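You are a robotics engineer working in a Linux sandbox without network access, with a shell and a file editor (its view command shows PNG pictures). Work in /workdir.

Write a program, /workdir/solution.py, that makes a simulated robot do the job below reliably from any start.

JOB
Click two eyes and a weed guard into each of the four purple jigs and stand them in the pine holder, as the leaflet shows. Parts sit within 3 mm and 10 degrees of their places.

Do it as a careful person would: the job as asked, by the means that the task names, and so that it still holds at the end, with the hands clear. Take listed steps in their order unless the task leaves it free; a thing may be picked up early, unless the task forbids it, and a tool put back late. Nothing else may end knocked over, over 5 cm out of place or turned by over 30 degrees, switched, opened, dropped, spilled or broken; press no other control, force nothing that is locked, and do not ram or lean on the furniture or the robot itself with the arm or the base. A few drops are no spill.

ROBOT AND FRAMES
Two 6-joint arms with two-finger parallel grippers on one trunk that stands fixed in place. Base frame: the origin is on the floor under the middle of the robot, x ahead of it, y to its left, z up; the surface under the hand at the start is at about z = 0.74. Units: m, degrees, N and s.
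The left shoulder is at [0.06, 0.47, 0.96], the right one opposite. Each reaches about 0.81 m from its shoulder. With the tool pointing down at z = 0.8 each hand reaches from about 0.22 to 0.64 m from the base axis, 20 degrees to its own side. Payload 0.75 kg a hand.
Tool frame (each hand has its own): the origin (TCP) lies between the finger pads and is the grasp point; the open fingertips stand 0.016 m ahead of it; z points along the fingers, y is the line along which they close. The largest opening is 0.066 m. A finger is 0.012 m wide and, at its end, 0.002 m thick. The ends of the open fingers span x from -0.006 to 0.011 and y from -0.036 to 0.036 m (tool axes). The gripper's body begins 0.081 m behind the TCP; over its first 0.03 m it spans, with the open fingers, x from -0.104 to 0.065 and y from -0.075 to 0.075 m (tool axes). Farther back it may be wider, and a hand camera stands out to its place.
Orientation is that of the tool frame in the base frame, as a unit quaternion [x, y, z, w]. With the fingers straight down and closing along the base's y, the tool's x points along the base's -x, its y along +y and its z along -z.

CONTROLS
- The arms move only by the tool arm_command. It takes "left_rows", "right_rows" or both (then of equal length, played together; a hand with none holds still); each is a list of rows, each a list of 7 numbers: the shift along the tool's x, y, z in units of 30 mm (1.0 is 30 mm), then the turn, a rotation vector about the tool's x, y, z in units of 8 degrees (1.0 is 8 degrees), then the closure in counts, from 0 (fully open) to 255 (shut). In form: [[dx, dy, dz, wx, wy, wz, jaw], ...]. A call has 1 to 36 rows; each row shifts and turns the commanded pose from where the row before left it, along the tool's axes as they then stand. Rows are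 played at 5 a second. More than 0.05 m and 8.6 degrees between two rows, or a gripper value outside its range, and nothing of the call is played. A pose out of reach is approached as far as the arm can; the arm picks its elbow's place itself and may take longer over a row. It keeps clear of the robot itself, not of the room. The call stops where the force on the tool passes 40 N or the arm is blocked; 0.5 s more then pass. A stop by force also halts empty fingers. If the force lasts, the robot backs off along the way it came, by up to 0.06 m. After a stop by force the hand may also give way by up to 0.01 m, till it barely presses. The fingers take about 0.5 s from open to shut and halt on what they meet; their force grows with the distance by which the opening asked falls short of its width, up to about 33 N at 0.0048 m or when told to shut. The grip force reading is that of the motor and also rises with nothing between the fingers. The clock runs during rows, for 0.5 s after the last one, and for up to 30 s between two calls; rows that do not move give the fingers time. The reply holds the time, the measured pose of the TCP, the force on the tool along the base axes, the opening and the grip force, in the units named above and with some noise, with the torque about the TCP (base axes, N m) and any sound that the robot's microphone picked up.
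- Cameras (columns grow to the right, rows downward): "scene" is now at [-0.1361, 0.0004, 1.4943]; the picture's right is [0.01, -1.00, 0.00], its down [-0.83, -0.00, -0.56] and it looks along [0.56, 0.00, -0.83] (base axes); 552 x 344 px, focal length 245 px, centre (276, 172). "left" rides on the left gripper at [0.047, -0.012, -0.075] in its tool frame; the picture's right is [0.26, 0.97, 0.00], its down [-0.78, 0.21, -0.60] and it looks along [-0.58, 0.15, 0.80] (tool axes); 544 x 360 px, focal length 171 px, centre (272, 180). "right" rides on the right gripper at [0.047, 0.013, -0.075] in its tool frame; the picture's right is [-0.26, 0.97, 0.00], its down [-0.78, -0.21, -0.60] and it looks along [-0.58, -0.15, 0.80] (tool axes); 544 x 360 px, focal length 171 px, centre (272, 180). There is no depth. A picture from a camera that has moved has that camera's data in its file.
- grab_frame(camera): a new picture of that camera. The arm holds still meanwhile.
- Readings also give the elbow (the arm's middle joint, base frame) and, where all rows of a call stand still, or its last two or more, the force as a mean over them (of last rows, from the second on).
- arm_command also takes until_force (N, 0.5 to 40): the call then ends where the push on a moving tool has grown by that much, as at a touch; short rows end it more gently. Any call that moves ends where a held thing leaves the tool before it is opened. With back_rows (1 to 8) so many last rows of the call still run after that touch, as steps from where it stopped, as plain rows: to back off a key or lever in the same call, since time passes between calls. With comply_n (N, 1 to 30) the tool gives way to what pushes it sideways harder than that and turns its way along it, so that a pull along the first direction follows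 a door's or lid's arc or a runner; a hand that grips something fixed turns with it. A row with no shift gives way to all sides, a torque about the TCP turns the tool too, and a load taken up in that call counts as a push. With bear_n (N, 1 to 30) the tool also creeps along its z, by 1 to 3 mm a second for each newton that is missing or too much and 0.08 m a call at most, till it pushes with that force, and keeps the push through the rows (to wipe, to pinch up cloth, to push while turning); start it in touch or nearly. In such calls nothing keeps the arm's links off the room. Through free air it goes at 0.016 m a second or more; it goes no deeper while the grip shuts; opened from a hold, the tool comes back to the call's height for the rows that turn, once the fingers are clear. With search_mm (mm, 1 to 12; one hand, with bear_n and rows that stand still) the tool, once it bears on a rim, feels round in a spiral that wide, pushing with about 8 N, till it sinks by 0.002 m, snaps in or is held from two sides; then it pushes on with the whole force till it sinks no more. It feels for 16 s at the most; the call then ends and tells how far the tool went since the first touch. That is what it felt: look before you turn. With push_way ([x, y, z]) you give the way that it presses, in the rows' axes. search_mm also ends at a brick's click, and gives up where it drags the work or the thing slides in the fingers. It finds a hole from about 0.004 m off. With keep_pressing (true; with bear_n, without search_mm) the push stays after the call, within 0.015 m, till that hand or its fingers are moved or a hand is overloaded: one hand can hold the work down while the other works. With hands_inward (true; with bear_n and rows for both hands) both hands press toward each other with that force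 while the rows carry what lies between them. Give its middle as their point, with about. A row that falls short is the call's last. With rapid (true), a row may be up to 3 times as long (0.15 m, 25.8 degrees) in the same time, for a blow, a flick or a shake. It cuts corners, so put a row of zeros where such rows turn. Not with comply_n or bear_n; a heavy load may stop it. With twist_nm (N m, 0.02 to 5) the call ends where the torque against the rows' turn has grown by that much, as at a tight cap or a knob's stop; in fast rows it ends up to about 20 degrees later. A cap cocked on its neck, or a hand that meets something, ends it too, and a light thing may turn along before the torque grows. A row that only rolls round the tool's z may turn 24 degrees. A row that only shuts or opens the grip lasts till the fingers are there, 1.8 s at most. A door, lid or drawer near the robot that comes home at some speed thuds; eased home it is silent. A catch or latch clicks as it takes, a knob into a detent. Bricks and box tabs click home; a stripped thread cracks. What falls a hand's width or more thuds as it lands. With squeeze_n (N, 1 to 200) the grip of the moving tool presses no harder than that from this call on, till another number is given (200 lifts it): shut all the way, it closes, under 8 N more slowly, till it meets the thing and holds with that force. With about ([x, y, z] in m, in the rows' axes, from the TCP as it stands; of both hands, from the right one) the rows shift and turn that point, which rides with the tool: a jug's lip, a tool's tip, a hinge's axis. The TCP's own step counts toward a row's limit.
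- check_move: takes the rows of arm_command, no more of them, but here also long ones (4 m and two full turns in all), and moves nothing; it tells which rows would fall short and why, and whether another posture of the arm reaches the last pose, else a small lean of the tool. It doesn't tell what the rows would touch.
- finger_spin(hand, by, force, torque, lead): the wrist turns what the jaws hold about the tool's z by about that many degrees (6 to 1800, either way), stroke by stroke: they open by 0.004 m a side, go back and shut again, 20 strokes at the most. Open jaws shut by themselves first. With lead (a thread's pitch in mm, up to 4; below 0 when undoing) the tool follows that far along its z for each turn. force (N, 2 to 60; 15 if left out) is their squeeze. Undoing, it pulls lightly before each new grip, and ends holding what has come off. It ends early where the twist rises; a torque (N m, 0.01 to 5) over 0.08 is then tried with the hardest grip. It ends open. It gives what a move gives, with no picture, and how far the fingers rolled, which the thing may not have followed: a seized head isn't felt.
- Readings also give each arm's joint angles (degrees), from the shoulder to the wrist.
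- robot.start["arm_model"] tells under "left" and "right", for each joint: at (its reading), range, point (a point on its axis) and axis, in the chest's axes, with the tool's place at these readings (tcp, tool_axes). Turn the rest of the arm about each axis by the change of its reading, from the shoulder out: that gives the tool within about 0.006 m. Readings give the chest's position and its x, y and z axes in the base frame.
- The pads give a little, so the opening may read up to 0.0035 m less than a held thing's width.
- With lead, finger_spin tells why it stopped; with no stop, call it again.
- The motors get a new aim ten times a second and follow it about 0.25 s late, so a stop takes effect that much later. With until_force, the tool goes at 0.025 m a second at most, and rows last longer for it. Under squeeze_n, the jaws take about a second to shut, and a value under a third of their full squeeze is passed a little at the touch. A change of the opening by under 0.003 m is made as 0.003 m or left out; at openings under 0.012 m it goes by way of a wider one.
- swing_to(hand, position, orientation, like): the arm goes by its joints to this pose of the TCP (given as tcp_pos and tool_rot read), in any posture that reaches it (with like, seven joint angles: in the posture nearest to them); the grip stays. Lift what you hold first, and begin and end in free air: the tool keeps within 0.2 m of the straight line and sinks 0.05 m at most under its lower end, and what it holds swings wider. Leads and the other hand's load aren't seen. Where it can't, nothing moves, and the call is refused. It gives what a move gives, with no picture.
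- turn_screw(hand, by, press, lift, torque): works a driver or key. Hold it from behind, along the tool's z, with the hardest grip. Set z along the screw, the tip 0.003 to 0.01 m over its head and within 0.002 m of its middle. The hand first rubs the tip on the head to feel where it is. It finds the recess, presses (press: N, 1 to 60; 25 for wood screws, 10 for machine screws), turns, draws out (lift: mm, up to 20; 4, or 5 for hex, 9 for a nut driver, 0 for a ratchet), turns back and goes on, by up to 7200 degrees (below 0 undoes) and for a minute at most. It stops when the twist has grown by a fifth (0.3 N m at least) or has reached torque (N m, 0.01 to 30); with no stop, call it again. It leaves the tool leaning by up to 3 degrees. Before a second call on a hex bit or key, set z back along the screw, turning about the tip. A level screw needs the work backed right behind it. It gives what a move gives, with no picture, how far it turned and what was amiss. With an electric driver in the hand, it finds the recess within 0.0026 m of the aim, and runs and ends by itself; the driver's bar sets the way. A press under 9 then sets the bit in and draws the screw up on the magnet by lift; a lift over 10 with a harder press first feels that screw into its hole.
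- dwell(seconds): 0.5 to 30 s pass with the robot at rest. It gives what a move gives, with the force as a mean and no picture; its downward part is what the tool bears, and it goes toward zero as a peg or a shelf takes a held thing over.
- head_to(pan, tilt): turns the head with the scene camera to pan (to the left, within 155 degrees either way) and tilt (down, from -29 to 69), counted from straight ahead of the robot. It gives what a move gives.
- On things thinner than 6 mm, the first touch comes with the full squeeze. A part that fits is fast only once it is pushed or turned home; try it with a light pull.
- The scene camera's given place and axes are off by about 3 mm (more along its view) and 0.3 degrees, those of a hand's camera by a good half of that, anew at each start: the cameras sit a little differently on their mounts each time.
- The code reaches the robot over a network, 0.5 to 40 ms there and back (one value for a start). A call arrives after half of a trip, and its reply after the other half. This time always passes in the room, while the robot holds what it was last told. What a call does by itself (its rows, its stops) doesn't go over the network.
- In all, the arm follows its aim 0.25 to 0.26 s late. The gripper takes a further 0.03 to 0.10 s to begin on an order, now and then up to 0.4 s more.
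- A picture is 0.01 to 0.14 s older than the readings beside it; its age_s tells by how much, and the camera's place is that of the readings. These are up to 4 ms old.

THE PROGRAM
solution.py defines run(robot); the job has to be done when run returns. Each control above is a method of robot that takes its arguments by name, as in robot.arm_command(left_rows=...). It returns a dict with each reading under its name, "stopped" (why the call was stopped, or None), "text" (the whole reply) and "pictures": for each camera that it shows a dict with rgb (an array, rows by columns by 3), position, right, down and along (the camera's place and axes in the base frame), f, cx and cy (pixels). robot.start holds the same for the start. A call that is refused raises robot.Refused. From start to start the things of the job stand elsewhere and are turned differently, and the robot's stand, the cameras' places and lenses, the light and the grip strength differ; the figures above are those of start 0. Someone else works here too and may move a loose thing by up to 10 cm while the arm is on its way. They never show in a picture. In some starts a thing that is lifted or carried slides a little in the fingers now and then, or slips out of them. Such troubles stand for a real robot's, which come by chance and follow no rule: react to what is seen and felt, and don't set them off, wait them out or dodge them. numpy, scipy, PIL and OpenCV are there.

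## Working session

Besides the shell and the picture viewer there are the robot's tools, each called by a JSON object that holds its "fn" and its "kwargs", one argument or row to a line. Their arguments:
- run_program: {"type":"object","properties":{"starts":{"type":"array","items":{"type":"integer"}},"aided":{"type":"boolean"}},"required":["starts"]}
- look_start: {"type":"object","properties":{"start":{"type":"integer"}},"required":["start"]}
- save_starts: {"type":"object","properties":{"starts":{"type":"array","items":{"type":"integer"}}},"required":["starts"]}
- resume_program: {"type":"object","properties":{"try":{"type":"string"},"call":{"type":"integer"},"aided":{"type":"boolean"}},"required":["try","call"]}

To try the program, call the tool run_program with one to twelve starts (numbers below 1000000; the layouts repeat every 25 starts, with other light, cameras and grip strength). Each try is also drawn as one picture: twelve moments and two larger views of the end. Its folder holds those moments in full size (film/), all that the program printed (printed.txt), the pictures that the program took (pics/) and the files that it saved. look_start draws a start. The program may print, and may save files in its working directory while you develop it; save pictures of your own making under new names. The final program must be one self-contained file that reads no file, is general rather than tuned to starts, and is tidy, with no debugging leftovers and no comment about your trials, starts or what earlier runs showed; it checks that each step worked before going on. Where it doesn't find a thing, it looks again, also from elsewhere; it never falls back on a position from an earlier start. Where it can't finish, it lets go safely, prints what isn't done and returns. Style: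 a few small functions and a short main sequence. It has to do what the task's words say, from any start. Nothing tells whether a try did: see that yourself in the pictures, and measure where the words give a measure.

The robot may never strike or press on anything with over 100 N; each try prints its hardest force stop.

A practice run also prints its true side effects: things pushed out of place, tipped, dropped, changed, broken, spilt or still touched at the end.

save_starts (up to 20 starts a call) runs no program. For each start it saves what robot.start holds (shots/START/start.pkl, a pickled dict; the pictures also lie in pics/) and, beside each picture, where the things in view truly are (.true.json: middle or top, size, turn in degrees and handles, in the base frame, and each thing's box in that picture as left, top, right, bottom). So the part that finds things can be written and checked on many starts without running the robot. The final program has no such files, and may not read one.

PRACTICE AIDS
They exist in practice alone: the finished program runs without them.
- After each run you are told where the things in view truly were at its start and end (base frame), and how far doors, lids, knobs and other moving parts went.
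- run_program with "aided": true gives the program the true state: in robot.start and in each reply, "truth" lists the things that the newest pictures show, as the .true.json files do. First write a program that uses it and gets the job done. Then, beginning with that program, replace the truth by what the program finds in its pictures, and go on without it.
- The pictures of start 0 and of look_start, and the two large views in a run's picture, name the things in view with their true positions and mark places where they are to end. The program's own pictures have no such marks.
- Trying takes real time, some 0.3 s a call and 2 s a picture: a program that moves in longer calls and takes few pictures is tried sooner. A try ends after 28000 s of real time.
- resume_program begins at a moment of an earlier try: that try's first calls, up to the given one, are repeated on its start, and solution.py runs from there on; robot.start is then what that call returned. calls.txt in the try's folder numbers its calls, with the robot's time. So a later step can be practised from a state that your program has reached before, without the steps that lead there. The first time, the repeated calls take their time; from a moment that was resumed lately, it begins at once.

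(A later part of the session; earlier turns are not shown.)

```bash
cd /workdir && cat src/g_skills.py
```

```text
# ---------------------------------------------------------------- grips and sight

Grip = namedtuple("Grip", "name pose opening width")
STAND_OFF, HOVER = 70, 45
RIM, SHAFT = 1.5, 19


def grasp(point, way, camera_side, depth):
    """The tool pose that points along way and has point between its pads, depth past the TCP."""
    return pose(np.multiply(point, MM)) @ facing(way, camera_side) @ shift(-PAD_X, 0, -depth)


def head_grip(free, lean=0, swing=0):
    """By the top and bottom of the head, from the side that leaves this eye's cheek free."""
    T = spin(X, lean) @ spin(Z, swing) @ grasp([0, 0, 0], SEATS[free][:3, 2], -X, 7.5 + abs(lean) / 10)
    return Grip(free, T, 38 - abs(lean) / 4, 22.3 + abs(lean) / 20)


def guard_grip(frame, around, lean, depth=11):
    """Across a guard, leaning from its axis toward the camera's side."""
    return Grip("guard", frame @ spin(Z, around) @ shift(z=SHAFT) @ spin(Y, lean) @ grasp([0, 0, 0], -Z, X, depth), 18, 4.5)


def rim_grip(around, lean=0, depth=FINGERTIP - 1.3):
    """By an eye's rim, leaning from the side of its dome toward the camera's side."""
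    return Grip("rim", spin(Z, around) @ shift(z=RIM) @ spin(Y, lean) @ grasp([0, 0, 0], -Z, X, depth), 20, 11.5)


def neck_grip(roll, lean=14, depth=9, opening=22):
    """Across the neck, from below if not rolled about it, leaning toward the hook."""
    T = shift(27, 0, -2.9) @ spin(X, roll) @ spin(Y, -lean) @ grasp([0, 0, 0], Z, -X, depth)
    return Grip("neck", T, opening, 7)


def cheek_grip(fitted, lean, side):
    """By both cheeks or their eyes, from above and leaning toward the nose."""
    left, right = (14.7 if eye in fitted else 9.4 for eye in EYES)
    T = spin(Y, -lean) @ grasp([0, (left - right) / 2, 0], -Z, side * X, 11)
    return Grip("cheeks", T, left + right + 12, left + right - 0.5)


def clear_of(grip, obstacles):
    """How far the open hand stays from balls in the jig's frame on its way to a grip."""
    tools = np.array([grip.pose @ shift(z=-back) for back in (0, 15, 30, 50)])
    return distance(balls(tools, hand_balls(grip.opening)), obstacles)


def clearance(a, b):
    """How far the two hands stay apart when they hold a jig in these grips."""
    return min(clear_of(one, balls(other.pose, hand_balls(other.width))) for one, other in ((a, b), (b, a)))


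GUARD_GRIPS = [grip for around in range(0, 360, 10) for lean in range(-45, 121, 5)
                  for grip in [guard_grip(SEATS["guard"], around, lean)]
                  if clear_of(grip, balls(pose(), JIG_BALLS[2:])) > 0.001]


class Load:
    """A thing in a hand: its pose in the tool's frame, and how often work with it was begun in vain."""

    def __init__(self, name, grip, in_hand, width, fitted):
        self.name, self.grip, self.pose, self.width, self.fitted = name, grip, in_hand, width, fitted
        self.attempts, self.last_view = 0, None

    @property
    def shape(self):
        return shape_of(self.name, self.fitted)

    @property
    def balls(self):
        if self.name == "jig":
            return DONE_BALLS if "guard" in self.fitted else JIG_BALLS
        return GUARD_BALLS if self.name == "guard" else EYE_BALLS

    def inspect(self, view):
        """Follow the thing in the fingers; it may have slid."""
        if self.name == "guard":
            return self.inspect_guard(view)
        doubt = (2, 4) if self.name == "jig" else ([1.5, 0.3, 0.1], 2)
        seen = view.track(self.shape, self.pose, *doubt)
        if seen.score < (0.45 if self.name == "eye" else 0.62):
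            wider = view.regain(self.shape, self.pose, GRIP_POINT)
            note("regain", seen.score, wider.score, np.round(off(self.pose, wider.pose), 1)) if wider.score > seen.score + 0.1 else 0
            seen = unless_better(seen, [wider])
        if seen.score > max(0.4, view.score(self.shape, self.pose) + 0.04):
            self.pose = seen.pose

    def inspect_guard(self, view):
        """It is black between dark fingers, so it is sought anew only once light shows where it was."""
        shape, T = self.shape, self.pose
        if self.last_view and np.sum(view.shades(shape, T) > self.last_view.shades(shape, T) + 35) <= 10:
            return

        def merit(seen):
            hits, shades = view.hits(shape, seen.pose), view.shades(shape, seen.pose)
            mm, degrees = off(T @ shift(z=SHAFT), seen.pose @ shift(z=SHAFT))
            return (1.5 * hits.sum() - 0.5 * len(hits) - 0.3 * np.sum(shades > np.median(shades) + 45)
                    - 0.5 * mm - 0.25 * degrees)

        middle, axes = pose((T @ shift(z=SHAFT))[:3, 3] * [1, 0, 1]), facing(T[:3, 2] * [1, 0, 1], T[:3, 0])
        guesses = [middle @ spin(Y, lean) @ axes @ shift(z=slid - SHAFT)
                   for lean in (-10, 0, 10) for slid in (-8, -4, 0, 4, 8)]
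        seen = view.track(shape, T, [1.5, 0.3, 0.8], 1)
        other = max((view.track(shape, guess, [2, 0.2, 2], [1, 4, 1], WIDE[2:]) for guess in guesses), key=merit)
        seen = other if merit(other) > merit(seen) + 5 else seen
        note("guard", seen.score, np.round(off(T, seen.pose), 1), (seen.pose[:3, 3] / MM).round(1))
        self.pose, self.last_view = seen.pose, view


class Target:
    """A thing that one hand watches and moves toward; its pose is as that arm reckons."""

    def __init__(self, arm, shape, guesses):
        self.arm, self.shape, arm.engaged = arm, shape, True
        self.find(guesses)

    def look(self):
        view, load = self.arm.look(), self.arm.load
        if load:
            load.inspect(view)
            view.screens += [view.silhouette(part) for part in placed(load.pose, load.shape, "screen")]
        self.view, self.seen_from = view, self.arm.tool
        return view

    def find(self, guesses, least_score=0.45):
        seen = self.look().search(self.shape, [inv(self.arm.tool) @ guess for guess in guesses])
        if seen.score < least_score:
            raise Trouble("a thing is not where it was expected")
        self.anchor(seen)

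    def accept(self, seen):
        self.pose = self.arm.tool @ seen.pose

    def anchor(self, seen):
        self.accept(seen)
        self.axes, self.best_score = self.pose[:3, :3], seen.score

    def update(self):
        """Look again. Close views tell little of the thing's turn, so the clearest is trusted for that."""
        mm, degrees = off(self.seen_from, self.arm.tool)
        last, prior = inv(self.arm.tool) @ [self.pose, pose(self.pose[:3, 3], self.axes)]
        seen = self.look().track(self.shape, last, 0.8 + 0.08 * mm + 0.1 * degrees, 1, prior=prior)
        self.accept(seen)
        if seen.score > self.best_score:
            self.anchor(seen)
        elif seen.score < 0.85 * self.best_score:
            sight = unit((seen.pose - self.view.mount)[:3, 3])
            wider = clearest(self.view.track(self.shape, shift(*mm * sight) @ seen.pose, 8, 4, WIDE[1:]) for mm in (-6, 6))
            if wider.score > max(0.45, seen.score + 0.1):
                self.anchor(wider)
            elif seen.score < 0.4:
                self.find([self.pose], 0.7)

    @property
    def in_hand(self):
        return self.arm.load.pose if self.arm.load else pose()

    def error(self, goal):
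        """Where the hand, or its load if it has one, is from a pose in the thing's frame."""
        return gap(pose(), inv(self.pose @ goal) @ self.arm.tool @ self.in_hand)

    def align(self, goal, within):
        """Bring the hand, or its load, to a pose in the thing's frame; z matters least."""
        arm, stalls = self.arm, 0
        for k in range(9):
            wanted, before = self.pose @ goal @ inv(self.in_hand), arm.tool
            if norm(self.error(goal)[3:]) < rad(1 + k / 2):
                wanted = pose((self.pose @ goal)[:3, 3], (before @ self.in_hand)[:3, :3]) @ inv(self.in_hand)
            arm.settle(wanted, max(within, 0.8), 2)
            asked, left = (gap(T, wanted)[:3] for T in (before, arm.tool))
            stalls += norm(left) > 1.5 * MM and left @ asked > 0.75 * asked @ asked
            self.update()
            error = self.error(goal)
            mm = norm(error[:3] * [1, 1, 0.5]) / MM
            note("align", (error[:3] / MM).round(1), np.degrees(error[3:]).round(1), stalls)
            if stalls == 3 or mm < within + 0.6 * max(k - 4, 0) and norm(error[3:]) < rad(1.5 + within + k / 2):
                break
        if mm > 1.5 + 2 * within:
            raise Trouble("the hand does not get to its mark")

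    def arrive(self, goal):
        self.align(goal, 0.8)


class Stray(Target):
    """A loose eye or guard. Its size tells little of how far away it is; what it lies on tells more."""

    def __init__(self, arm, name, guesses):
        self.name, self.points = name, np.vstack([part.cloud for part in LOOSE[name]])
        super().__init__(arm, LOOSE[name], guesses)

    def surroundings(self, view):
        """Balls of the holder's and the board's faces, the faces' heights, and balls of what stands on them."""
        rig, tool, faces, heights, things = self.arm.rig, self.arm.tool, [], [], []
        stock = [balls(SPOTS[name][k], table) for name, table in (("eye", EYE_BALLS), ("guard", GUARD_BALLS))
                 for k in rig.stock[name]]
        jigs = [balls(BERTHS[k], DONE_BALLS) for k in rig.standing]
        for rough, shape, paved, fittings in ((rig.holder, HOLDER, HOLDER_FACES, [PIN_BALLS * MM, *jigs]),
                                              (rig.board, board_shape(rig.stock), BOARD_FACES, stock)):
            seen = view.sweep(shape, inv(tool) @ nearby(rough, self.arm), 10)
            T, doubt = (seen.pose, 0) if seen.score > 0.45 else (inv(tool) @ rough, 15)
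            faces.append(balls(T, paved))
            heights.append(rough[2, 3] + paved[:, 2:].sum(1) * MM)
            things += [balls(T, table / MM + [0, 0, 0, doubt]) for table in fittings]
        return np.vstack(faces), np.concatenate(heights), np.vstack(things)

    def find(self, guesses, least_score=0.66):
        """Try the guesses' attitudes on the specks near their place that are not known things."""
        view, tool, found = self.look(), self.arm.tool, []
        faces, heights, things = self.surroundings(view)
        camera = (tool @ view.mount)[:3, 3]
        for ray, plainness in specks(view, self.name):
            ground, sight = heights[view.crosses(ray, faces, 0.5)].max(initial=TABLE), tool[:3, :3] @ ray
            place = camera + sight * (ground + 0.004 - camera[2]) / sight[2]
            miss = norm((place - guesses[0][:3, 3])[:2])
            if miss < 0.06 and not view.crosses(ray, things, 3).any():
                centred = pose(place, np.array(guesses)[:, :3, :3]) @ pose(-self.points.mean(0))
                seen = view.sweep(self.shape, inv(tool) @ centred, 4)
                note("speck", seen.score, float(plainness), (place / MM).round())
                goes_on = min(view.score(self.shape, seen.pose @ shift(z=mm)) for mm in (-24, 24)) > 0.75 * seen.score
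                if seen.score + min(2 * plainness, 0.2) > least_score and not goes_on:
                    found.append((seen.score + 2 * plainness - 3 * miss, ground, seen))
        if not found:
            raise Trouble(f"the loose {self.name} is not in sight")
        _, self.ground, seen = max(found, key=lambda f: f[0])
        self.anchor(seen)
        obstacles = np.vstack([faces[heights > self.ground + 0.003], things])
        obstacles = balls(inv(self.pose) @ tool, obstacles / MM)
        self.obstacles = obstacles[norm(obstacles[:, :3], axis=1) < 0.12]

    def accept(self, seen):
        """Slide the thing along the lines of sight until it rests on its ground."""
        T, camera = self.arm.tool @ [seen.pose, self.arm.mount]
        sight = (T - camera)[:3, 3]
        if self.name == "guard":
            level = np.cross(np.cross(sight, T[:3, 2]), Z)
            T = pose(T[:3, 3]) @ facing(level * np.sign(level @ T[:3, 2]), T[:3, 0])
        self.pose = pose(sight * (self.ground - apply(T, self.points)[:, 2].min()) / sight[2]) @ T

    def arrive(self, goal):
        """Set the fingertips down on the ground beside the thing; that tells how high the ground is."""
        for doubt in (8, 4):
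            self.align(inv(self.pose) @ shift(z=doubt) @ self.pose @ goal, 1.2)
            self.arm.touch_down(self.pose @ goal, doubt)
            note("ground", (self.arm.tool - self.pose @ goal)[2, 3] / MM)
            self.ground += (self.arm.tool - self.pose @ goal)[2, 3]
            self.update()
            note("there", (self.error(goal)[:3] / MM).round(1))
            if norm(self.error(goal)[:3]) < 2 * MM:
                break


class LooseJig(Target):
    """A jig that lies about, as against those that stand in the holder."""

    def find(self, guesses, least_score=0.45):
        view, tool, rig = self.look(), self.arm.tool, self.arm.rig
        for _ in BERTHS:
            seen = view.search(self.shape, inv(tool) @ guesses)
            if not any(np.less(off(tool @ seen.pose, rig.holder @ BERTHS[k]), (30, 20)).all() for k in rig.standing):
                break
            view.screens += [view.silhouette(part) for part in placed(seen.pose, self.shape, "screen")]
        if seen.score < least_score:
            raise Trouble("the jig is not where it was expected")
        self.anchor(seen)


def nearby(T, arm):
    """Guesses around a pose: nearer to the hand's camera and farther, and turned as it sees them."""
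    way = unit(T[:3, 3] - (arm.tool @ arm.mount)[:3, 3])
    return [step(T, np.r_[way * mm * MM, way * rad(degrees)]) for mm in (0, -14, 14) for degrees in (0, -7, 7)]


def any_turns(rig, count):
    return Rotation.from_quat(rig.dice.normal(size=(count, 4))).as_matrix()


def cheapest(costs, check):
    """The index of the lowest finite cost that passes the check."""
    for index in np.argsort(costs)[:500]:
        if np.isfinite(costs[index]) and check(index):
            return index
    raise OutOfReach("no posture reaches there")


# ---------------------------------------------------------------- picking up

def go_over(rig, arm, tools, costs, closing_in=True):
    """Travel to a stand-off for the handiest of several tool poses; returns its index."""
    far = arm.joints(tools @ shift(z=-STAND_OFF))
    near = arm.joints(tools) if closing_in else far

    def free(i):
        return min(rig.room(arm.body(far[i], arm.load)), rig.room(balls(tools[i], GRIPPER))) > 0.005

    best = cheapest(costs + strain(near) + strain(far), free)
    rig.travel(arm, far[best])
    return best


def go_look(rig, arm, place, away=100, unlike=None):
    """Bring the hand's camera over a place, if asked from another side than a line of sight."""
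    tools = pose(place, any_turns(rig, 20000)) @ shift(-18, 0, STAND_OFF - away)
    sights = unit(place - (tools @ shift(z=-STAND_OFF) @ arm.mount)[:, :3, 3])
    costs = 3 * (1 + sights[:, 2])
    if unlike is not None:
        costs += 6 * np.maximum(rad(45) - np.arccos(sights @ unlike), 0)
< truncated lines 308-494 >
..., arm.load
    same, reverse = (view.regain(target.shape, part.pose @ T, GRIP_POINT) for T in (pose(), END_FOR_END[name]))
    if reverse.score > same.score + 0.1:
        part.pose = reverse.pose
    part.grip = grip._replace(pose=inv(part.pose))
    note("slant", slant(part.pose).round(), same.score, reverse.score)


# ---------------------------------------------------------------- putting a stem into a hole

TRIES = np.array([[0, 0], [1.3, 0], [-1.3, 0], [0, 1.2], [0, -1.2], [0, 0], [2.6, 0], [-2.6, 0], [0, 0],
                  [-1.5, -1.2], [1.5, 1.2], [1.5, -1.2], [-1.5, 1.2], [0, 2.4], [0, -2.4], [0, 0]])
SIGHT_BIAS = (-0.3, 0)
SURELY_IN = {"eye": 0.6, "guard": 1.6, "board": 2.2}


class Stroke:
    """A straight move of a held part along its stem, from a known height over its seat."""

    def __init__(self, arm, height, seat):
        self.arm, self.height, self.seat = arm, height, seat
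        self.start = arm.tool @ arm.load.pose
        self.way = -self.start[:3, 2]
        self.first = self.apart()

    def apart(self):
        return (self.seat() - self.arm.measured @ self.arm.load.pose)[:3, 3] @ self.way / MM

    def press(self, beyond, twist=(0, 0, 0)):
        """Aim so far beyond the seat; returns how far from it the part still is."""
        aim = step(self.start, np.r_[self.way * (self.height + beyond) * MM, twist])
        self.arm.move(aim @ inv(self.arm.load.pose), pace=2, pressing=True)
        left = self.height + self.apart() - self.first
        note("push", self.height + beyond, left, norm(self.arm.rig.readings[self.arm.name + "_ft_force"]), self.arm.rig.heard)
        return left

    def undo(self):
        self.arm.move(self.start @ shift(z=2) @ inv(self.arm.load.pose), pace=4)


def feel_for_hole(target, goal, seat, surely_in, size=1.0):
    """Touch down lightly around goal, a pose of the held part; yields the strokes on which it sinks in."""
    arm = target.arm
    toward_camera = facing(Z, (inv(arm.load.pose) @ arm.mount)[:3, 3])
    for x, y in TRIES * size + SIGHT_BIAS:
        target.align(goal @ toward_camera @ shift(x, y, STEM + 3) @ inv(toward_camera), 0.7 * size)
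        stroke, arm.rig.heard = Stroke(arm, target.error(goal)[2] / MM, seat), ""
        stroke.press(-1)
        left = stroke.press(5)
        if left < surely_in or arm.rig.has_clicked:
            yield stroke
        else:
            stroke.undo()
            surely_in = max(surely_in, min(left, STEM + 1) - 3.5)
        for hand in arm.rig.arms:
            hand.observe(0.01)


def put_back(rig, arm):
    """Set the held eye or guard into a free hole of the board."""
    part = arm.load
    part.attempts += 1
    if (np.abs(slant(part.pose)) > [35 if part.name == "eye" else 49, 10]).any():
        raise OutOfReach(f"the {part.name} is held too much aslant")
    key = max(set(range(len(SPOTS[part.name]))) - rig.stock[part.name])
    spot = SPOTS[part.name][key]
    turns = spin(Z, np.arange(0, 360, 15))
    tools = rig.board @ spot @ turns @ inv(part.pose)
    along_rail = np.abs(tools[:, :3, 1] @ rig.board[:3, 1])
    goal = turns[go_over(rig, arm, tools, 3 * (1 + tools[:, 2, 2] + along_rail))]
    target = watch_spot(rig, arm, spot)
    target.align(shift(z=25) @ goal, 3)
    for _ in feel_for_hole(target, goal, pose, SURELY_IN["board"], 0.7):
        arm.relax()
        rig.stock[part.name].add(key)
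        let_go(arm, part.width + 8)
        if shows_part(watch_spot(rig, arm, spot), part.name):
            arm.engaged = False
            return
        write_off(rig, part.name, key)
        break
    raise Trouble(f"the {part.name} does not go back into the board")


def lay_down(rig, arm):
    """Lay the load on a bare patch of the table, where and how it is easiest to pick up again."""
    load, count = arm.load, 200000
    home = (arm if load.name == "jig" else rig.right).shoulder
    patches = GRID[(rig.bare > 0.03) & (np.abs(GRID[..., 0] - rig.holder[0, 3] - 0.01) < 0.14)]
    patches = patches[norm(patches - arm.shoulder[:2], axis=1) < 0.71]
    if len(patches) == 0:
        raise Trouble("there is no bare patch on the table")
    hands = spin(Z, rig.dice.uniform(0, 360, count)) @ spin(Y, rig.dice.uniform(115, 245, count))
    poses = pose(np.insert(rig.dice.choice(patches, count), 2, TABLE, 1), (hands @ load.pose)[:, :3, :3])
    hand, held = balls(poses @ inv(load.pose), GRIPPER), balls(poses, load.balls)
    resting = (TABLE + held[..., 3] - held[..., 2]).max(1)
    fall = np.maximum((rig.floor(hand) + 0.006 + hand[..., 3] - hand[..., 2]).max(1) - resting, 0)
    poses[:, 2, 3] += resting + fall
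    homeward = (home - poses[:, :3, 3]) * [1, 1, 0]
    costs = (600 * fall + 100 * (resting + held[..., 2].mean(1) - TABLE) - 30 * np.minimum(rig.bare_around(held).min(1), 0.08)
             + 150 * np.maximum(norm(homeward, axis=1) - 0.5, 0))
    if load.name != "jig":
        costs -= 2 * (poses[:, :3, 2] * unit(homeward)).sum(1)
    if load.name == "eye":
        costs += np.abs(np.degrees(np.arccos(poses[:, 2, 2])) - 57) / 3
    best = go_over(rig, arm, poses @ inv(load.pose), costs)
    note("lay", (poses[best, :3, 3] / MM).round(), poses[best, :3, 2].round(2) * 100, fall[best] / MM)
    arm.engaged = True
    arm.move(shift(z=12) @ poses[best] @ inv(load.pose), pace=8)
    arm.touch_down(poses[best] @ inv(load.pose), 8)
    rig.lose(load.name, load.fitted, poses[best, :3, 3], 0.03)
    let_go(arm, load.grip.opening)


def put_away(rig, arm):
    """Free a hand of its eye or guard, if it has one."""
    if arm.load:
        try:
            put_back(rig, arm)
        except OutOfReach:
            lay_down(rig, arm)


# ---------------------------------------------------------------- work with both hands

def meet(rig, worker, goal):
    """Present the held jig so that the other hand can come to goal, a tool pose on the jig."""
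    holder, count = rig.other(worker), 30000
    jig = holder.load
    jig.attempts += 1
    places = rig.middle + rig.dice.uniform([-0.07, -0.12, 0], [0.05, 0.12, 0.14], (count, 3))
    poses = pose(places, any_turns(rig, count))
    tools = {holder: poses @ inv(jig.pose), worker: poses @ goal}
    near = {arm: arm.joints(T) for arm, T in tools.items()}
    far = {arm: arm.joints(T @ shift(z=-STAND_OFF)) for arm, T in tools.items()}
    looks_up = (tools[worker] @ worker.mount)[:, 2, 2]
    costs = (sum(strain(near[arm]) + strain(far[arm]) + 0.1 * norm(near[arm] - arm.q, axis=1) for arm in tools)
             + 3 * np.maximum(looks_up + 0.5, 0) + norm((places - rig.middle) * [9, 3, 6], axis=1)
             + 6 * np.maximum(rad(65) - near[worker][:, 2], 0))

    def free(i):
        return all(rig.room(arm.body(np.array([near[arm][i], far[arm][i]]), arm.load)) > 0.03 for arm in tools)

    best = cheapest(costs, free)
    rig.travel(holder, near[holder][best])
    jig.inspect(holder.look())
    rig.travel(worker, far[worker][best], together=True)
    shape = jig.shape + placed(inv(jig.pose), fingers(holder.opening), "screen")
    return Target(worker, shape, nearby(holder.tool @ jig.pose, worker))


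def take_over(rig, taker, grip):
    """The other hand passes the jig to this one."""
    giver = rig.other(taker)
    put_away(rig, taker)
    taker.grip(grip.opening)
    close_on(meet(rig, taker, grip.pose), grip, "jig", giver.load.fitted)
    let_go(giver, giver.load.grip.opening)
    taker.observe(0.01)
    taker.engaged = False
    taker.load.inspect(taker.look())


def press_home(rig, stroke):
    """Push harder until the part clicks. The hand with the jig gives way and turns, so the part turns along."""
    arm, holder = stroke.arm, rig.other(stroke.arm)
    relative, twist = inv(holder.measured) @ arm.measured, np.zeros(3)
    for beyond in range(9, 72, 4):
        if rig.has_clicked or holder.has_slid or norm(arm.force) > 35:
            break
        stroke.press(beyond, twist)
        twist += 0.8 * gap(arm.measured, holder.measured @ relative)[3:]
    if not rig.has_clicked:
        stroke.undo()
    return rig.has_clicked


def evidence(view, jig_pose, fitted, place):
    """How much better a view of a jig agrees with a part being in its place than with none."""
    return view.score(jig_shape({*fitted, place}), jig_pose) - view.score(jig_shape({*fitted} - {place}), jig_pose)


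def leave_fitted(rig, arm, target, place, goal):
    """Let go of a part that has clicked in at goal, and see that it stays."""
    holder, part = rig.other(arm), arm.load
    for hand in (arm, holder):
        hand.relax()
    target.pose = arm.tool @ part.pose @ inv(goal)
    let_go(arm, part.width + 6, 45)
    holder.observe(0.01)
    view, jig = arm.look(), holder.load
    seen = view.track(jig_shape({*jig.fitted, place}), inv(arm.tool) @ target.pose, 5, 5, (10, 8, 6, 4, 3, 2, 2))
    note("fitted", seen.score, evidence(view, seen.pose, jig.fitted, place), rig.heard)
    if not rig.has_clicked or evidence(view, seen.pose, jig.fitted, place) < -0.02:
        rig.lose(part.name, None, holder.tool[:3, 3])
        raise Trouble(f"the {place} has come out again")
    jig.fitted.add(place)
    jig.attempts = 0


def fit(rig, arm, place):
    """Click the part in this hand into the jig in the other hand."""
    holder, seat = rig.other(arm), SEATS[place]
    if place == "guard":
        seat = seat @ spin(Z, -155 * np.sign(inv(holder.load.pose)[1, 3]))
    goal = seat @ inv(facing(Z, (inv(arm.load.pose) @ arm.mount)[:3, 3]))
    target = meet(rig, arm, goal @ inv(arm.load.pose))
    for height in (40, 20):
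        if holder.has_slid or arm.has_slid:
            raise Trouble("a thing has slid in the fingers")
        target.align(goal @ shift(z=height), height / 10)
    strokes = feel_for_hole(target, goal, lambda: holder.measured @ holder.load.pose @ seat, SURELY_IN[arm.load.name])
    for stroke in islice(strokes, 2):
        if press_home(rig, stroke):
            return leave_fitted(rig, arm, target, place, goal)
        holder.load.inspect(holder.look())
        if holder.has_slid or arm.has_slid:
            break
    raise Trouble(f"the {place} does not click in")


# ---------------------------------------------------------------- standing a jig in the holder

def plan_berth(rig, arm, berth, earlier):
    """The cost of the handiest grip with which this arm fills a berth after earlier ones, and that grip."""
    grips, place = np.array([grip.pose for grip in GUARD_GRIPS]), rig.holder @ BERTHS[berth]
    tools, outward = place @ grips, unit((place[:3, 3] - arm.shoulder) * [1, 1, 0])
    postures = arm.joints(np.stack([tools, shift(z=HOVER) @ tools, tools @ shift(z=-STAND_OFF)], 1))
    at_worst = arm.joints(step(place, np.r_[0.008 * outward, rad(4) * np.cross(Z, outward)]) @ grips)
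    head_hidden = np.clip(grips[:, :3, 0] @ SEATS["guard"][:3, 2] + 0.3, 0, 0.4)
    low_view = np.clip(0.5 + (tools @ arm.mount)[:, 2, 2], 0, 1)
    costs = (strain(postures).mean(1) + 10 * np.maximum(at_worst[:, 1] - rad(63), 0) + head_hidden
             + 0.3 * (1 + tools[:, 2, 2]) + 0.7 * low_view + rig.dice.uniform(0, 0.1, len(tools)))
    neighbours = [balls(rig.holder @ BERTHS[k], DONE_BALLS) for k in earlier]
    best = cheapest(costs, lambda i: rig.room(arm.body(postures[i], None), *neighbours) > 0.008)
    return costs[best], GUARD_GRIPS[best]


def plan_standing(rig):
    """The grip, the arm and the berth for the next jig, such that the later ones get in as well."""
    free = set(range(len(BERTHS))) - set(rig.standing)

    @cache
    def fill(berth, earlier):
        options = [(100, None, None)]
        for arm in rig.arms:
            with suppress(Trouble):
                options.append((*plan_berth(rig, arm, berth, earlier), arm))
        return min(options, key=lambda option: option[0])

    order = min(permutations(free), key=lambda order: sum(
        fill(berth, frozenset(order[:k]))[0] ** 2 * (1 + 0.1 * k) for k, berth in enumerate(order)))
    _, grip, arm = fill(order[0], frozenset())
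    if grip is None:
        raise Trouble("no free pocket is within reach")
    return grip, arm, order[0]


def watch_berth(rig, arm, berth, jig):
    """Find a berth. The pockets look alike, so the one nearest to where it is expected is favoured."""
    shape = HOLDER + [part for k in rig.standing for part in placed(BERTHS[k], jig, "screen")]
    expected = rig.holder @ BERTHS[berth]
    target = Target(arm, placed(inv(BERTHS[berth]), shape), nearby(expected, arm))
    pockets = round((inv(target.pose) @ expected)[1, 3] / (PITCH * MM))
    if pockets:
        seen = target.view.track(target.shape, inv(arm.tool) @ target.pose @ shift(y=pockets * PITCH), 3, 2)
        note("alias", pockets, target.best_score, seen.score)
        if seen.score > target.best_score - 0.15:
            target.anchor(seen)
    return target


def check_berth(rig, berth):
    """Fix head and shank of a jig from two sides. One that does not sit right counts as loose again."""
    rig.survey()
    arm, shape, place = rig.standing[berth], jig_shape(SEATS), rig.holder @ BERTHS[berth]
    marks = np.array([[0, 0, 0], [54, 0, -3]]) * MM
    across, pull, sight, scores = 0.02 * np.eye(3), 0, None, []
    for _ in range(2):
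        go_look(rig, arm, apply(place, marks).mean(0), unlike=sight)
        target = watch_berth(rig, arm, berth, shape)
        wanted = inv(arm.tool) @ target.pose
        seen = target.view.track(shape, wanted, 3, 6)
        if seen.score < 0.65:
            seen = target.view.regain(shape, wanted, wanted[:3, 3])
        found = apply(inv(wanted) @ seen.pose, marks)
        rays = unit(found - (inv(wanted) @ arm.mount)[:3, 3])
        blind = np.eye(3) - rays[:, :, None] * rays[:, None]
        across, pull = across + blind, pull + blind @ (found - marks)[..., None]
        sight = place[:3, :3] @ unit(rays.sum(0))
        scores.append(seen.score)
        note("view", seen.score, target.best_score, [round(100 * evidence(target.view, seen.pose, SEATS, p)) for p in SEATS])
    note("stands", (solve(across, pull)[..., 0] / MM).round(1).ravel())
    errors = np.maximum(solve(across, pull)[..., 0], [-np.inf, -np.inf, 0]) * [[1, 1, 1], [0, 1, 1]]
    rig.unchecked.remove(berth)
    arm.engaged = False
    if min(scores) < 0.45 or norm(errors, axis=1).max() > 3.5 * MM:
        del rig.standing[berth]
        rig.dropped = Dropped(set(SEATS), place[:3, 3], [])
        raise Trouble("the jig does not stand right")


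def stand(rig, arm, berth):
    """Set the held jig into a berth."""
    jig, place = arm.load, rig.holder @ BERTHS[berth]
    jig.attempts += 1
    rig.travel(arm, arm.joints(shift(z=HOVER) @ place @ inv(jig.pose)))
    target = watch_berth(rig, arm, berth, jig.shape)
    target.align(shift(z=24), 3)
    target.align(shift(z=9), 0.7)
    arm.move(target.pose @ shift(z=-1.5) @ inv(jig.pose), pace=2)
    target.update()
    note("down", (target.error(pose())[:3] / MM).round(1))
    rig.plan, rig.standing[berth] = None, arm
    rig.unchecked.add(berth)
    let_go(arm, jig.grip.opening, HOVER + 5)
```

```bash
cd /workdir && sed -n 305,500p src/g_skills.py
```

```text
    costs = 3 * (1 + sights[:, 2])
    if unlike is not None:
        costs += 6 * np.maximum(rad(45) - np.arccos(sights @ unlike), 0)
    go_over(rig, arm, tools, costs, closing_in=False)


def go_over_grips(rig, arm, thing, options):
    """The same for pairs of a grip on a thing and a cost; opens the fingers and returns the grip."""
    if not options:
        raise Trouble("there is no room for the fingers")
    grips, costs = zip(*options)
    tools = thing @ np.array([grip.pose for grip in grips])
    grip = grips[go_over(rig, arm, tools, costs + 2 * (1 + tools[:, 2, 2]) + np.abs(tools[:, 2, 1]))]
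    arm.grip(grip.opening)
    return grip


def close_on(target, grip, name, fitted=None):
    """Close in on a thing along the fingers and grip it."""
    arm = target.arm
    for back in (40, 14):
        target.align(grip.pose @ shift(z=-back), back / 7)
    target.arrive(grip.pose)
    in_hand = inv(arm.tool) @ target.pose
    arm.grip(0)
    arm.observe(0.005)
    note("width", arm.opening)
    if abs(arm.opening - grip.width) > 2:
        let_go(arm, grip.opening)
        raise Missed(f"the grip on the {name} failed")
    centred = shift(y=-(in_hand @ grip.pose @ pose(GRIP_POINT))[1, 3] / MM) @ in_hand
    arm.load = Load(name, grip, centred, arm.opening, fitted)


def let_go(arm, opening, back=STAND_OFF):
    arm.load, arm.engaged = None, True
    arm.grip(opening)
    arm.observe(0.01)
    arm.move(arm.tool @ shift(z=-20), pace=8)
    arm.move(arm.tool @ shift(z=20 - back))
    arm.engaged = False


def lift(arm):
    arm.move(shift(z=12) @ arm.tool, pace=4)
    arm.move(shift(z=50) @ arm.tool)
    arm.engaged = False
    arm.load.inspect(arm.look())


def overreach(thing, shape, grip):
    """How many millimetres the open fingertips lie below a thing's lowest point."""
    ground = apply(thing, np.vstack([part.cloud for part in shape]))[:, 2].min()
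    tips = np.vstack([(FINGER[1:3] + [0, grip.opening / 2, 0]) * [1, side, 1] for side in (1, -1)])
    return (ground - apply(thing @ grip.pose, tips * MM)[:, 2].min()) / MM


def raised(thing, grip, mm):
    return grip._replace(pose=inv(thing) @ shift(z=mm) @ thing @ grip.pose)


def any_heading(attitudes):
    return [spin(Z, yaw) @ T for T in attitudes for yaw in range(0, 360, 15)]


def handier(rig, place, favourite):
    """The arm for a place on the table: the favourite if it is not too far, or after failures the other."""
    near, far = (norm((place - arm.shoulder)[:2]) for arm in (favourite, rig.other(favourite)))
    swap = rig.attempts % 3 == 2 and max(near, far) < 0.73
    return favourite if (near < max(0.69, far)) != swap else rig.other(favourite)


def jig_grips(fitted, by_head):
    """Grips on a loose jig with their costs; those from which the work goes on best are cheapest."""
    options = [(head_grip(eye, lean, swing), abs(lean) / 15 + abs(swing) / 30 + 5 * (not by_head))
               for eye in EYES for lean in range(-15, 16, 5) for swing in range(-30, 31, 10)]
    options += [(cheek_grip(fitted, lean, side), 5 * (not by_head)) for lean in range(-20, 41, 10) for side in (1, -1)]
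    options += [(neck_grip(roll, lean, 12, 17), 5 * by_head) for roll in range(0, 360, 10) for lean in range(-10, 41, 10)]
    if "guard" not in fitted:
        return options
    return [(grip, 0) for grip in GUARD_GRIPS] + [
        (grip, cost + 2) for grip, cost in options if clear_of(grip, balls(SEATS["guard"], GUARD_BALLS)) > 0]


def fetch_jig(rig):
    """Lift the jig that was left lying, or else the nearest new one."""
    rig.survey()
    fitted, near, others = rig.dropped or Dropped(set(), np.array([0, 0.3, 0.76]), [])
    places = [place for place in rig.lying if all(norm(place - other) > 0.012 for other in others)]
    if not places:
        rig.dropped = None
        raise Trouble("a jig is not to be seen")
    place = min(places, key=lambda place: norm(place - near))
    arm = handier(rig, place, rig.left)
    put_away(rig, arm)
    rig.attempts += 1
    resting = any_heading(spin(X, [0, 45, -45, 90, -90, 135, -135] if rig.dropped else [90, -90]))
    go_look(rig, arm, place)
    target = LooseJig(arm, jig_shape(fitted), pose(place) @ resting)
    options = [(raised(target.pose, grip, mm), cost + mm / 2) for grip, cost in jig_grips(fitted, arm is rig.left)
               for mm in [max(overreach(target.pose, target.shape, grip), 0)] if mm < 3]
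    grip = go_over_grips(rig, arm, target.pose, options)
    target.find(nearby(target.pose, arm))
    close_on(target, grip, "jig", fitted)
    rig.dropped, rig.attempts = None, 0
    lift(arm)


def watch_spot(rig, arm, spot):
    return Target(arm, placed(inv(spot), board_shape(rig.stock)), nearby(rig.board @ spot, arm))


def shows_part(spot, name):
    """Whether the last look at a spot of the board showed an eye or guard standing in it."""
    return spot.view.track(EYE if name == "eye" else GUARD, inv(spot.arm.tool) @ spot.pose, 1, 3).score > 0.35


def write_off(rig, name, key):
    rig.stock[name].remove(key)
    rig.lose(name, None, (rig.board @ SPOTS[name][key])[:3, 3])


def fetch_part(rig, arm, name):
    """Lift the next eye or guard out of the parts board."""
    key = min(rig.stock[name])
    spot = SPOTS[name][key]
    if name == "guard":
        options = [(guard_grip(pose(), 180 + yaw, lean), abs(yaw) / 200 + abs(lean - 30) / 20)
                   for yaw in range(-45, 46, 15) for lean in (22, 30, 40)]
    else:
        options = [(rim_grip(yaw, lean), (yaw == 0) + abs(lean) / 7) for yaw in (0, 180) for lean in (0, -10, 10)]
    grip = go_over_grips(rig, arm, rig.board @ spot, options)
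    target = watch_spot(rig, arm, spot)
    try:
        if not shows_part(target, name):
            raise Missed(f"the {name} is not in its hole")
        close_on(target, grip, name)
    except Missed:
        if rig.missed:
            write_off(rig, name, key)
        rig.missed = not rig.missed
        raise
    rig.stock[name].remove(key)
    rig.missed = False
    lift(arm)


def slant(in_hand):
    """In degrees: how far a held part's stem leans as in a grip's lean, and how far toward a finger."""
    x, y, z = in_hand[:3, 2]
    return np.degrees([np.arctan2(-x, -z), np.arcsin(abs(y))])


def stray_grips(target):
    """Grips on a loose part with the fingertips on the ground; the more like the usual one the cheaper."""
    arm, thing = target.arm, target.pose
    usual, most_askew = (rim_grip(0), 90) if target.name == "eye" else (guard_grip(pose(), 0, 45), 25)
    point = (thing @ shift(z=RIM if target.name == "eye" else SHAFT))[:3, 3]
    farther = pose(0.01 * unit(point - arm.shoulder)) @ shift(z=-8)
    for heading, tilt in product(range(0, 360, 5), range(-48, 49, 4)):
        tool = pose(point) @ spin(Z, heading) @ spin(Y, tilt) @ grasp([0, 0, 0], -Z, X, 10)
        lean, askew = slant(inv(tool) @ thing) - slant(inv(usual.pose))
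        flatness = 0.65 + unit(point - (tool @ arm.mount)[:3, 3])[2]
        if askew < most_askew and flatness < 0.3 and np.isfinite(strain(arm.joints(farther @ tool))):
            play = min(askew / 20, 1.25)
            grip = Grip(usual.name, inv(thing) @ tool, usual.opening + 4 * play, usual.width - play)
            grip = raised(thing, grip, overreach(thing, target.shape, grip))
            room = clear_of(grip, target.obstacles) / MM
            if room > -4:
                excess = np.maximum([askew - 4, 3 - room, 40 * flatness], 0)
                luck = arm.rig.dice.uniform(0, 0.5 * arm.rig.attempts)
                yield grip, abs(lean) / 8 + 4 * np.sqrt(excess[0]) + excess[1:].sum() + luck


def fetch_stray(rig, arm, name, place):
    """Look around a place for a loose eye or guard, and lift it."""
    resting = any_heading([spin(Y, 90)]) if name == "guard" else [spin(Y, 180), *any_heading(spin(Y, [15, 49, 90]))]
    rig.searched.append(place)
    arm.grip(50)
    go_look(rig, arm, place, 85)
    target = Stray(arm, name, pose(place) @ resting)
    rig.strays[0], rig.searched = Loose(name, target.pose[:3, 3], 0.02), []
    rig.attempts += 1
    grip = go_over_grips(rig, arm, target.pose, list(stray_grips(target)))
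    note("grip", np.degrees(np.arccos([target.pose[2, 2], -(target.pose @ grip.pose)[2, 2]])).round(), slant(inv(grip.pose)).round(), round(clear_of(grip, target.obstacles) / MM))
    target.find([target.pose])
    close_on(target, grip, name)
    rig.strays, rig.attempts = rig.strays[1:], 0
    lift(arm)
    view, part = arm.look(), arm.load
    same, reverse = (view.regain(target.shape, part.pose @ T, GRIP_POINT) for T in (pose(), END_FOR_END[name]))
    if reverse.score > same.score + 0.1:
        part.pose = reverse.pose
    part.grip = grip._replace(pose=inv(part.pose))
    note("slant", slant(part.pose).round(), same.score, reverse.score)
```

```bash
cd /workdir && cat src/a_geo.py src/b_arm.py
```

```text
"""Clicks two eyes and a weed guard into each of four jigs and stands them in the holder.

The left hand holds a jig in the air while the right hand presses the parts in. The arms are
soft and read their pose only roughly, so every approach is steered by the hand's own camera.
Poses are 4x4 matrices in metres; shapes and grips are written in millimetres.
"""
from collections import namedtuple
from contextlib import suppress
from functools import cache, partial
from itertools import islice, permutations, product

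import cv2
import numpy as np
from numpy.linalg import inv, norm, solve
from scipy.spatial.distance import cdist
from scipy.spatial.transform import Rotation

MM = 1e-3
X, Y, Z = np.eye(3)
rad = np.radians


class Trouble(Exception):
    """A step did not work."""


class OutOfReach(Trouble):
    """No posture of the arm does what is asked."""


class Stuck(Trouble):
    """The job cannot go on."""


class Missed(Trouble):
    """The fingers did not close on what they should have."""


# ---------------------------------------------------------------- geometry

def unit(v):
    return v / (norm(v, axis=-1, keepdims=True) + 1e-12)


def turn(axis, angle):
    """Rotation matrices about an axis, for one angle or an array of them."""
    K, angle = np.cross(np.eye(3), axis), np.asarray(angle)[..., None, None]
    return np.eye(3) + np.sin(angle) * K + (1 - np.cos(angle)) * K @ K


def pose(place=(0, 0, 0), axes=np.eye(3)):
    place = np.asarray(place, float)
    T = np.zeros(np.broadcast_shapes(place.shape[:-1], axes.shape[:-2]) + (4, 4))
    T[..., :3, :3], T[..., :3, 3], T[..., 3, 3] = axes, place, 1
    return T


def shift(x=0, y=0, z=0):
    return pose(np.array([x, y, z]) * MM)


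def spin(axis, degrees):
    return pose(axes=turn(axis, rad(degrees)))


def facing(z, x):
    """The orientation with this z axis whose x axis is as near as possible to x."""
    z = unit(z)
    y = unit(np.cross(z, x))
    return pose(axes=np.stack([np.cross(y, z), y, z], -1))


def apply(T, points):
    return points @ np.swapaxes(T[..., :3, :3], -1, -2) + T[..., None, :3, 3]


def gap(A, B):
    """Shift and rotation vector that lead from pose A to pose B."""
    twist = Rotation.from_matrix(B[..., :3, :3] @ A[:3, :3].T).as_rotvec()
    return np.concatenate([B[..., :3, 3] - A[:3, 3], twist], -1)


def step(A, d):
    return pose(A[:3, 3] + d[..., :3], Rotation.from_rotvec(d[..., 3:]).as_matrix() @ A[:3, :3])


def line(A, B, metres, degrees):
    """Evenly spaced poses from A (left out) to B, no farther apart than given."""
    d = gap(A, B)
    count = int(max(norm(d[:3]) / metres, norm(d[3:]) / rad(degrees))) + 1
    return step(A, np.outer(np.arange(1, count + 1) / count, d))


def off(A, B):
    """How far two poses are apart, in millimetres and degrees."""
    d = gap(A, B)
    return norm(d[:3]) / MM, np.degrees(norm(d[3:]))


def balls(T, table):
    """Rows of x, y, z and radius in millimetres, placed at T, in metres."""
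    centres = apply(T, table[:, :3] * MM)
    radii = np.broadcast_to(table[:, 3:] * MM, centres.shape[:-1] + (1,))
    return np.concatenate([centres, radii], -1)


def distance(a, b):
    """The least gap between two sets of balls."""
    a, b = a.reshape(-1, 4), b.reshape(-1, 4)
    return (cdist(a[:, :3], b[:, :3]) - a[:, 3:] - b[:, 3]).min(initial=1.0)


# ---------------------------------------------------------------- arms

UPPER_ARM, FOREARM, HAND = np.array([0.05955, 0, 0.3]), 0.3, 0.1997
FLANGE = np.array([[0, 0, 1], [0, 1, 0], [-1, 0, 0]])
HARD_LIMITS = rad([[-120, -100, 12, -174, 5, -174], [120, 69, 175, 174, 120, 174]])
EASY_LIMITS = rad([[-100, -60, 24, -162, 10, -162], [100, 68, 145, 162, 104, 162]])
REST, TUCKED = rad([[0, 20, 85, 0, 70, 0], [0, -5, 100, 0, 75, 0]])
GRIPPER = np.array([[x, y, -99, 19] for x in (-12, 10) for y in (-60, -30, 0, 30, 60)]
                   + [[-82, 0, -105, 31], [-48, 0, -115, 25], [50, 0, -90, 21],
                      [0, 0, -135, 38], [0, 0, -170, 33], [0, 0, -205, 40]])
FINGER_BALLS = np.array([[3, 2, 9, 6], [2, 6, -8, 12], [0, 14, -30, 19], [0, 18, -60, 24]])
READING_NOISE = np.diag(np.repeat([2e-4, rad(0.2)], 3) ** 2)
FRICTION_NOISE = np.diag(np.tile(rad([0.03, 0.2, 0.1, 0.05, 0.05, 0.05]), 2) ** 2)
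STOP_NOISE = np.diag(rad([0.08, 0.1, 0.1, 0.15, 0.15, 0.15]) ** 2)


def hand_balls(opening):
    finger = FINGER_BALLS + [0, opening / 2, 0, 0]
    return np.vstack([GRIPPER, finger, finger * [1, -1, 1, 1]])


def strain(q):
    """A cost that grows toward the joints' limits and the end of the reach, and is infinite beyond."""
    room = np.minimum(q - EASY_LIMITS[0], EASY_LIMITS[1] - q)
    cost = np.exp(-np.abs(room) / rad(18)).sum(-1) + 12 * np.maximum(q[..., 1] - rad(58), 0)
    return np.where((room > 0).all(-1), cost, np.inf)


class Arm:
    """One arm: its kinematics, and moves that make up for sag and joint friction.

    A Kalman filter follows the joints and, for each joint and direction, the further lead
    that the command needs over them.
    """

    def __init__(self, rig, name):
        self.rig, self.name = rig, name
        self.shoulder = np.array([0.06, 0.47 if name == "left" else -0.47, 0.96])
        self.jaw, self.load, self.engaged = 0.0, None, False
        self.mount = calibrate(rig.robot.start["pictures"][name], self.measured, self.opening)
        self.take_hold()
        self.in_the_open = self.q

    def take_hold(self):
        """Command the present pose outright, so that later rows start from a known aim."""
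        q = self.joints(self.measured)
        self.aim = q + self.sag(q)[0]
        T = self.links(self.aim)[2]
        self.rig.call("swing_to", hand=self.name, position=T[:3, 3].tolist(),
                      orientation=Rotation.from_matrix(T[:3, :3]).as_quat().tolist(),
                      like=self.rig.readings[self.name + "_joint angles"])
        self.q, self.lead = self.joints(self.measured), np.zeros((2, 6))
        self.spread = np.eye(18) * 1e-3 ** 2
        self.spread[6:, 6:] = FRICTION_NOISE

    @property
    def measured(self):
        read = self.rig.readings
        return pose(read[self.name + "_tcp_pos"],
                    Rotation.from_quat(read[self.name + "_tool_rot"]).as_matrix())

    @property
    def opening(self):
        return self.rig.readings[self.name + "_width"] / MM

    @property
    def force(self):
        return self.rig.readings[self.name + "_ft_force"]

    @property
    def has_lost_load(self):
        return self.load is not None and self.opening < self.load.grip.width / 2

    @property
    def has_slid(self):
        """Whether the load is no longer safely where it was gripped."""
        mm, degrees = off(pose(GRIP_POINT), self.load.pose @ self.load.grip.pose @ pose(GRIP_POINT))
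        return mm > 4.5 or degrees > 15 or abs(self.opening - self.load.width) > 0.6

    @property
    def needs_new_grip(self):
        return self.has_slid or self.load.attempts >= 2

    @property
    def tool(self):
        return self.links(self.q)[2]

    def links(self, q):
        """Elbow, wrist and tool pose at joint angles q."""
        q = np.moveaxis(q, -1, 0)
        elbow = self.shoulder + turn(Z, q[0]) @ turn(Y, q[1]) @ UPPER_ARM
        forearm = turn(Z, q[0]) @ turn(Y, q[1] + q[2] - np.pi / 2)
        wrist = elbow + FOREARM * forearm[..., 0]
        axes = forearm @ turn(X, q[3]) @ turn(Y, q[4]) @ turn(X, q[5]) @ FLANGE
        return elbow, wrist, pose(wrist + HAND * axes[..., 2], axes)

    def joints(self, T):
        """Joint angles for tool poses; the elbow comes out straight where they are too far."""
        w = T[..., :3, 3] - HAND * T[..., :3, 2] - self.shoulder
        upper, bend = norm(UPPER_ARM), np.arctan2(UPPER_ARM[0], UPPER_ARM[2])
        span = np.clip(norm(w, axis=-1), 0.05, upper + FOREARM - 1e-9)
        rise = np.arccos((upper ** 2 + span ** 2 - FOREARM ** 2) / (2 * upper * span))
        fold = np.arccos((span ** 2 - upper ** 2 - FOREARM ** 2) / (2 * upper * FOREARM))
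        yaw = np.arctan2(w[..., 1], w[..., 0])
        lean = np.arctan2(norm(w[..., :2], axis=-1), w[..., 2]) - rise
        M = turn(Y, np.pi / 2 - lean - fold) @ turn(Z, -yaw) @ T[..., :3, :3] @ FLANGE.T
        return np.stack([yaw, lean - bend, fold + bend, np.arctan2(M[..., 1, 0], -M[..., 2, 0]),
                         np.arccos(np.clip(M[..., 0, 0], -1, 1)),
                         np.arctan2(M[..., 0, 1], M[..., 0, 2])], -1)

    def jacobian(self, q):
        return gap(self.links(q)[2], self.links(q + 1e-6 * np.eye(6))[2]).T / 1e-6

    def body(self, q, load):
        """Balls that enclose the arm, and what it carries, at joint angles q."""
        elbow, wrist, tool = self.links(q)
        forearm = np.linspace(elbow, wrist, 7, axis=-2)
        pieces = [np.insert(forearm, 3, 0.035, -1), balls(tool, hand_balls(self.opening))]
        return np.concatenate(pieces + ([balls(tool @ load.pose, load.balls)] if load else []), -2)

    def sag(self, q):
        """How far the command must lie above the joints, and how far ahead to move them."""
        axes, J = self.links(q)[2][:3, :3], self.jacobian(q)
        at_wrist = J[2] - HAND * np.cross(J[3:].T, axes[:, 2])[:, 2]
        sag = (J[2] * [0, 0.65, 0.75, 2.14, 1, 0] + at_wrist * [0, 2, 0.31, 0, 0, 0]
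               - np.cross(J[3:].T, axes[:, 0])[:, 2] * [0, 0, 0, 0.06, 0.16, 0.09])
        sag[1] -= 0.27 * np.sin(q[1] + 0.19)
        return rad(sag), rad([0.16, 0.45 + 1.5 * abs(at_wrist[1]), 0.39, 0.13, 0.23, 0.14])

    def observe(self, looseness=0.0):
        self.spread[:6, :6] += looseness ** 2 * np.eye(6)
        H = np.hstack([self.jacobian(self.q), np.zeros((6, 12))])
        gain = self.spread @ H.T @ inv(H @ self.spread @ H.T + READING_NOISE)
        change = gain @ gap(self.tool, self.measured)
        self.q, self.lead = self.q + change[:6], self.lead + change[6:].reshape(2, 6)
        self.spread -= gain @ H @ self.spread

    def play(self, aims):
        rows, last = [], self.links(self.aim)[2]
        for aim in self.links(np.array(aims))[2]:
            for T in line(last, aim, 0.045, 8):
                d = gap(pose(), inv(last) @ T)
                rows.append([*(d[:3] / 0.03).tolist(), *(d[3:] / rad(8)).tolist(), self.jaw])
                last = T
        for first in range(0, len(rows), 36):
            reply = self.rig.call("arm_command", **{self.name + "_rows": rows[first:first + 36]})
            if reply["stopped"]:
                for arm in self.rig.arms:
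                    arm.take_hold()
                raise Trouble(f"the {self.name} arm was stopped: {reply['stopped']}")
        self.aim = aims[-1]
        if any(arm.has_lost_load for arm in self.rig.arms):
            raise Trouble("a thing has slipped out of the fingers")

    def follow(self, path, pressing=False):
        """Go through joint angles. While pressing, q stays the intended posture."""
        aims, way = [], np.zeros(6)
        for before, q in zip([self.q, *path], path):
            way = np.where(np.abs(q - before) > rad(0.015), np.sign(q - before), way)
            sag, friction = self.sag(q)
            slack = q + sag + self.lead.mean(0)
            aims.append(slack + way * (friction + (self.lead[0] - self.lead[1]) / 2))
        self.play(aims + [aims[-1]] * 2 + ([] if pressing else [slack]))
        self.spread[6:, 6:] += FRICTION_NOISE * min(1, 0.02 + np.abs(q - self.q).max())
        self.q, F = q, np.eye(18)
        for j in np.flatnonzero(way):
            F[j, j], F[j, j + (6 if way[j] > 0 else 12)] = 0, -1
        self.spread = F @ self.spread @ F.T
        self.spread[:6, :6] += STOP_NOISE
        if not pressing:
            self.observe()

    def move(self, T, pace=20, pressing=False):
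        """Go straight to a tool pose, at pace millimetres a row."""
        path = self.joints(line(self.tool, T, pace * MM, 6))
        jumps = np.abs(np.diff(np.vstack([self.q, path]), axis=0)).max() > 1
        if jumps or (path < HARD_LIMITS[0]).any() or (path > HARD_LIMITS[1]).any():
            raise OutOfReach(f"the {self.name} arm cannot reach that far")
        self.follow(path, pressing)

    def relax(self):
        """Stop pressing, without pulling: aim at the pose to which the arm has given way."""
        self.q = self.joints(self.measured)
        self.play([self.q + self.sag(self.q)[0] + self.lead.mean(0)] * 3)
        self.observe(0.02)

    def touch_down(self, T, doubt):
        """Sink in steps from above a tool pose to as far below it, or until the hand is borne."""
        for height in range(doubt - 4, -doubt - 1, -4):
            self.move(shift(z=height) @ T, pace=2, pressing=True)
            if self.force[2] > 12:
                break
        self.relax()

    def settle(self, T, within, tries=3):
        for _ in range(tries):
            self.move(T)
            if off(self.tool, T)[0] < within:
                break

    def grip(self, opening):
        self.jaw = float(np.clip(255 * (1 - opening / 66), 0, 255))
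        self.play([self.aim] * 4)

    def look(self):
        picture = self.rig.call("grab_frame", camera=self.name)["pictures"][self.name]
        return View(picture, self.mount, fingers(self.opening))
```

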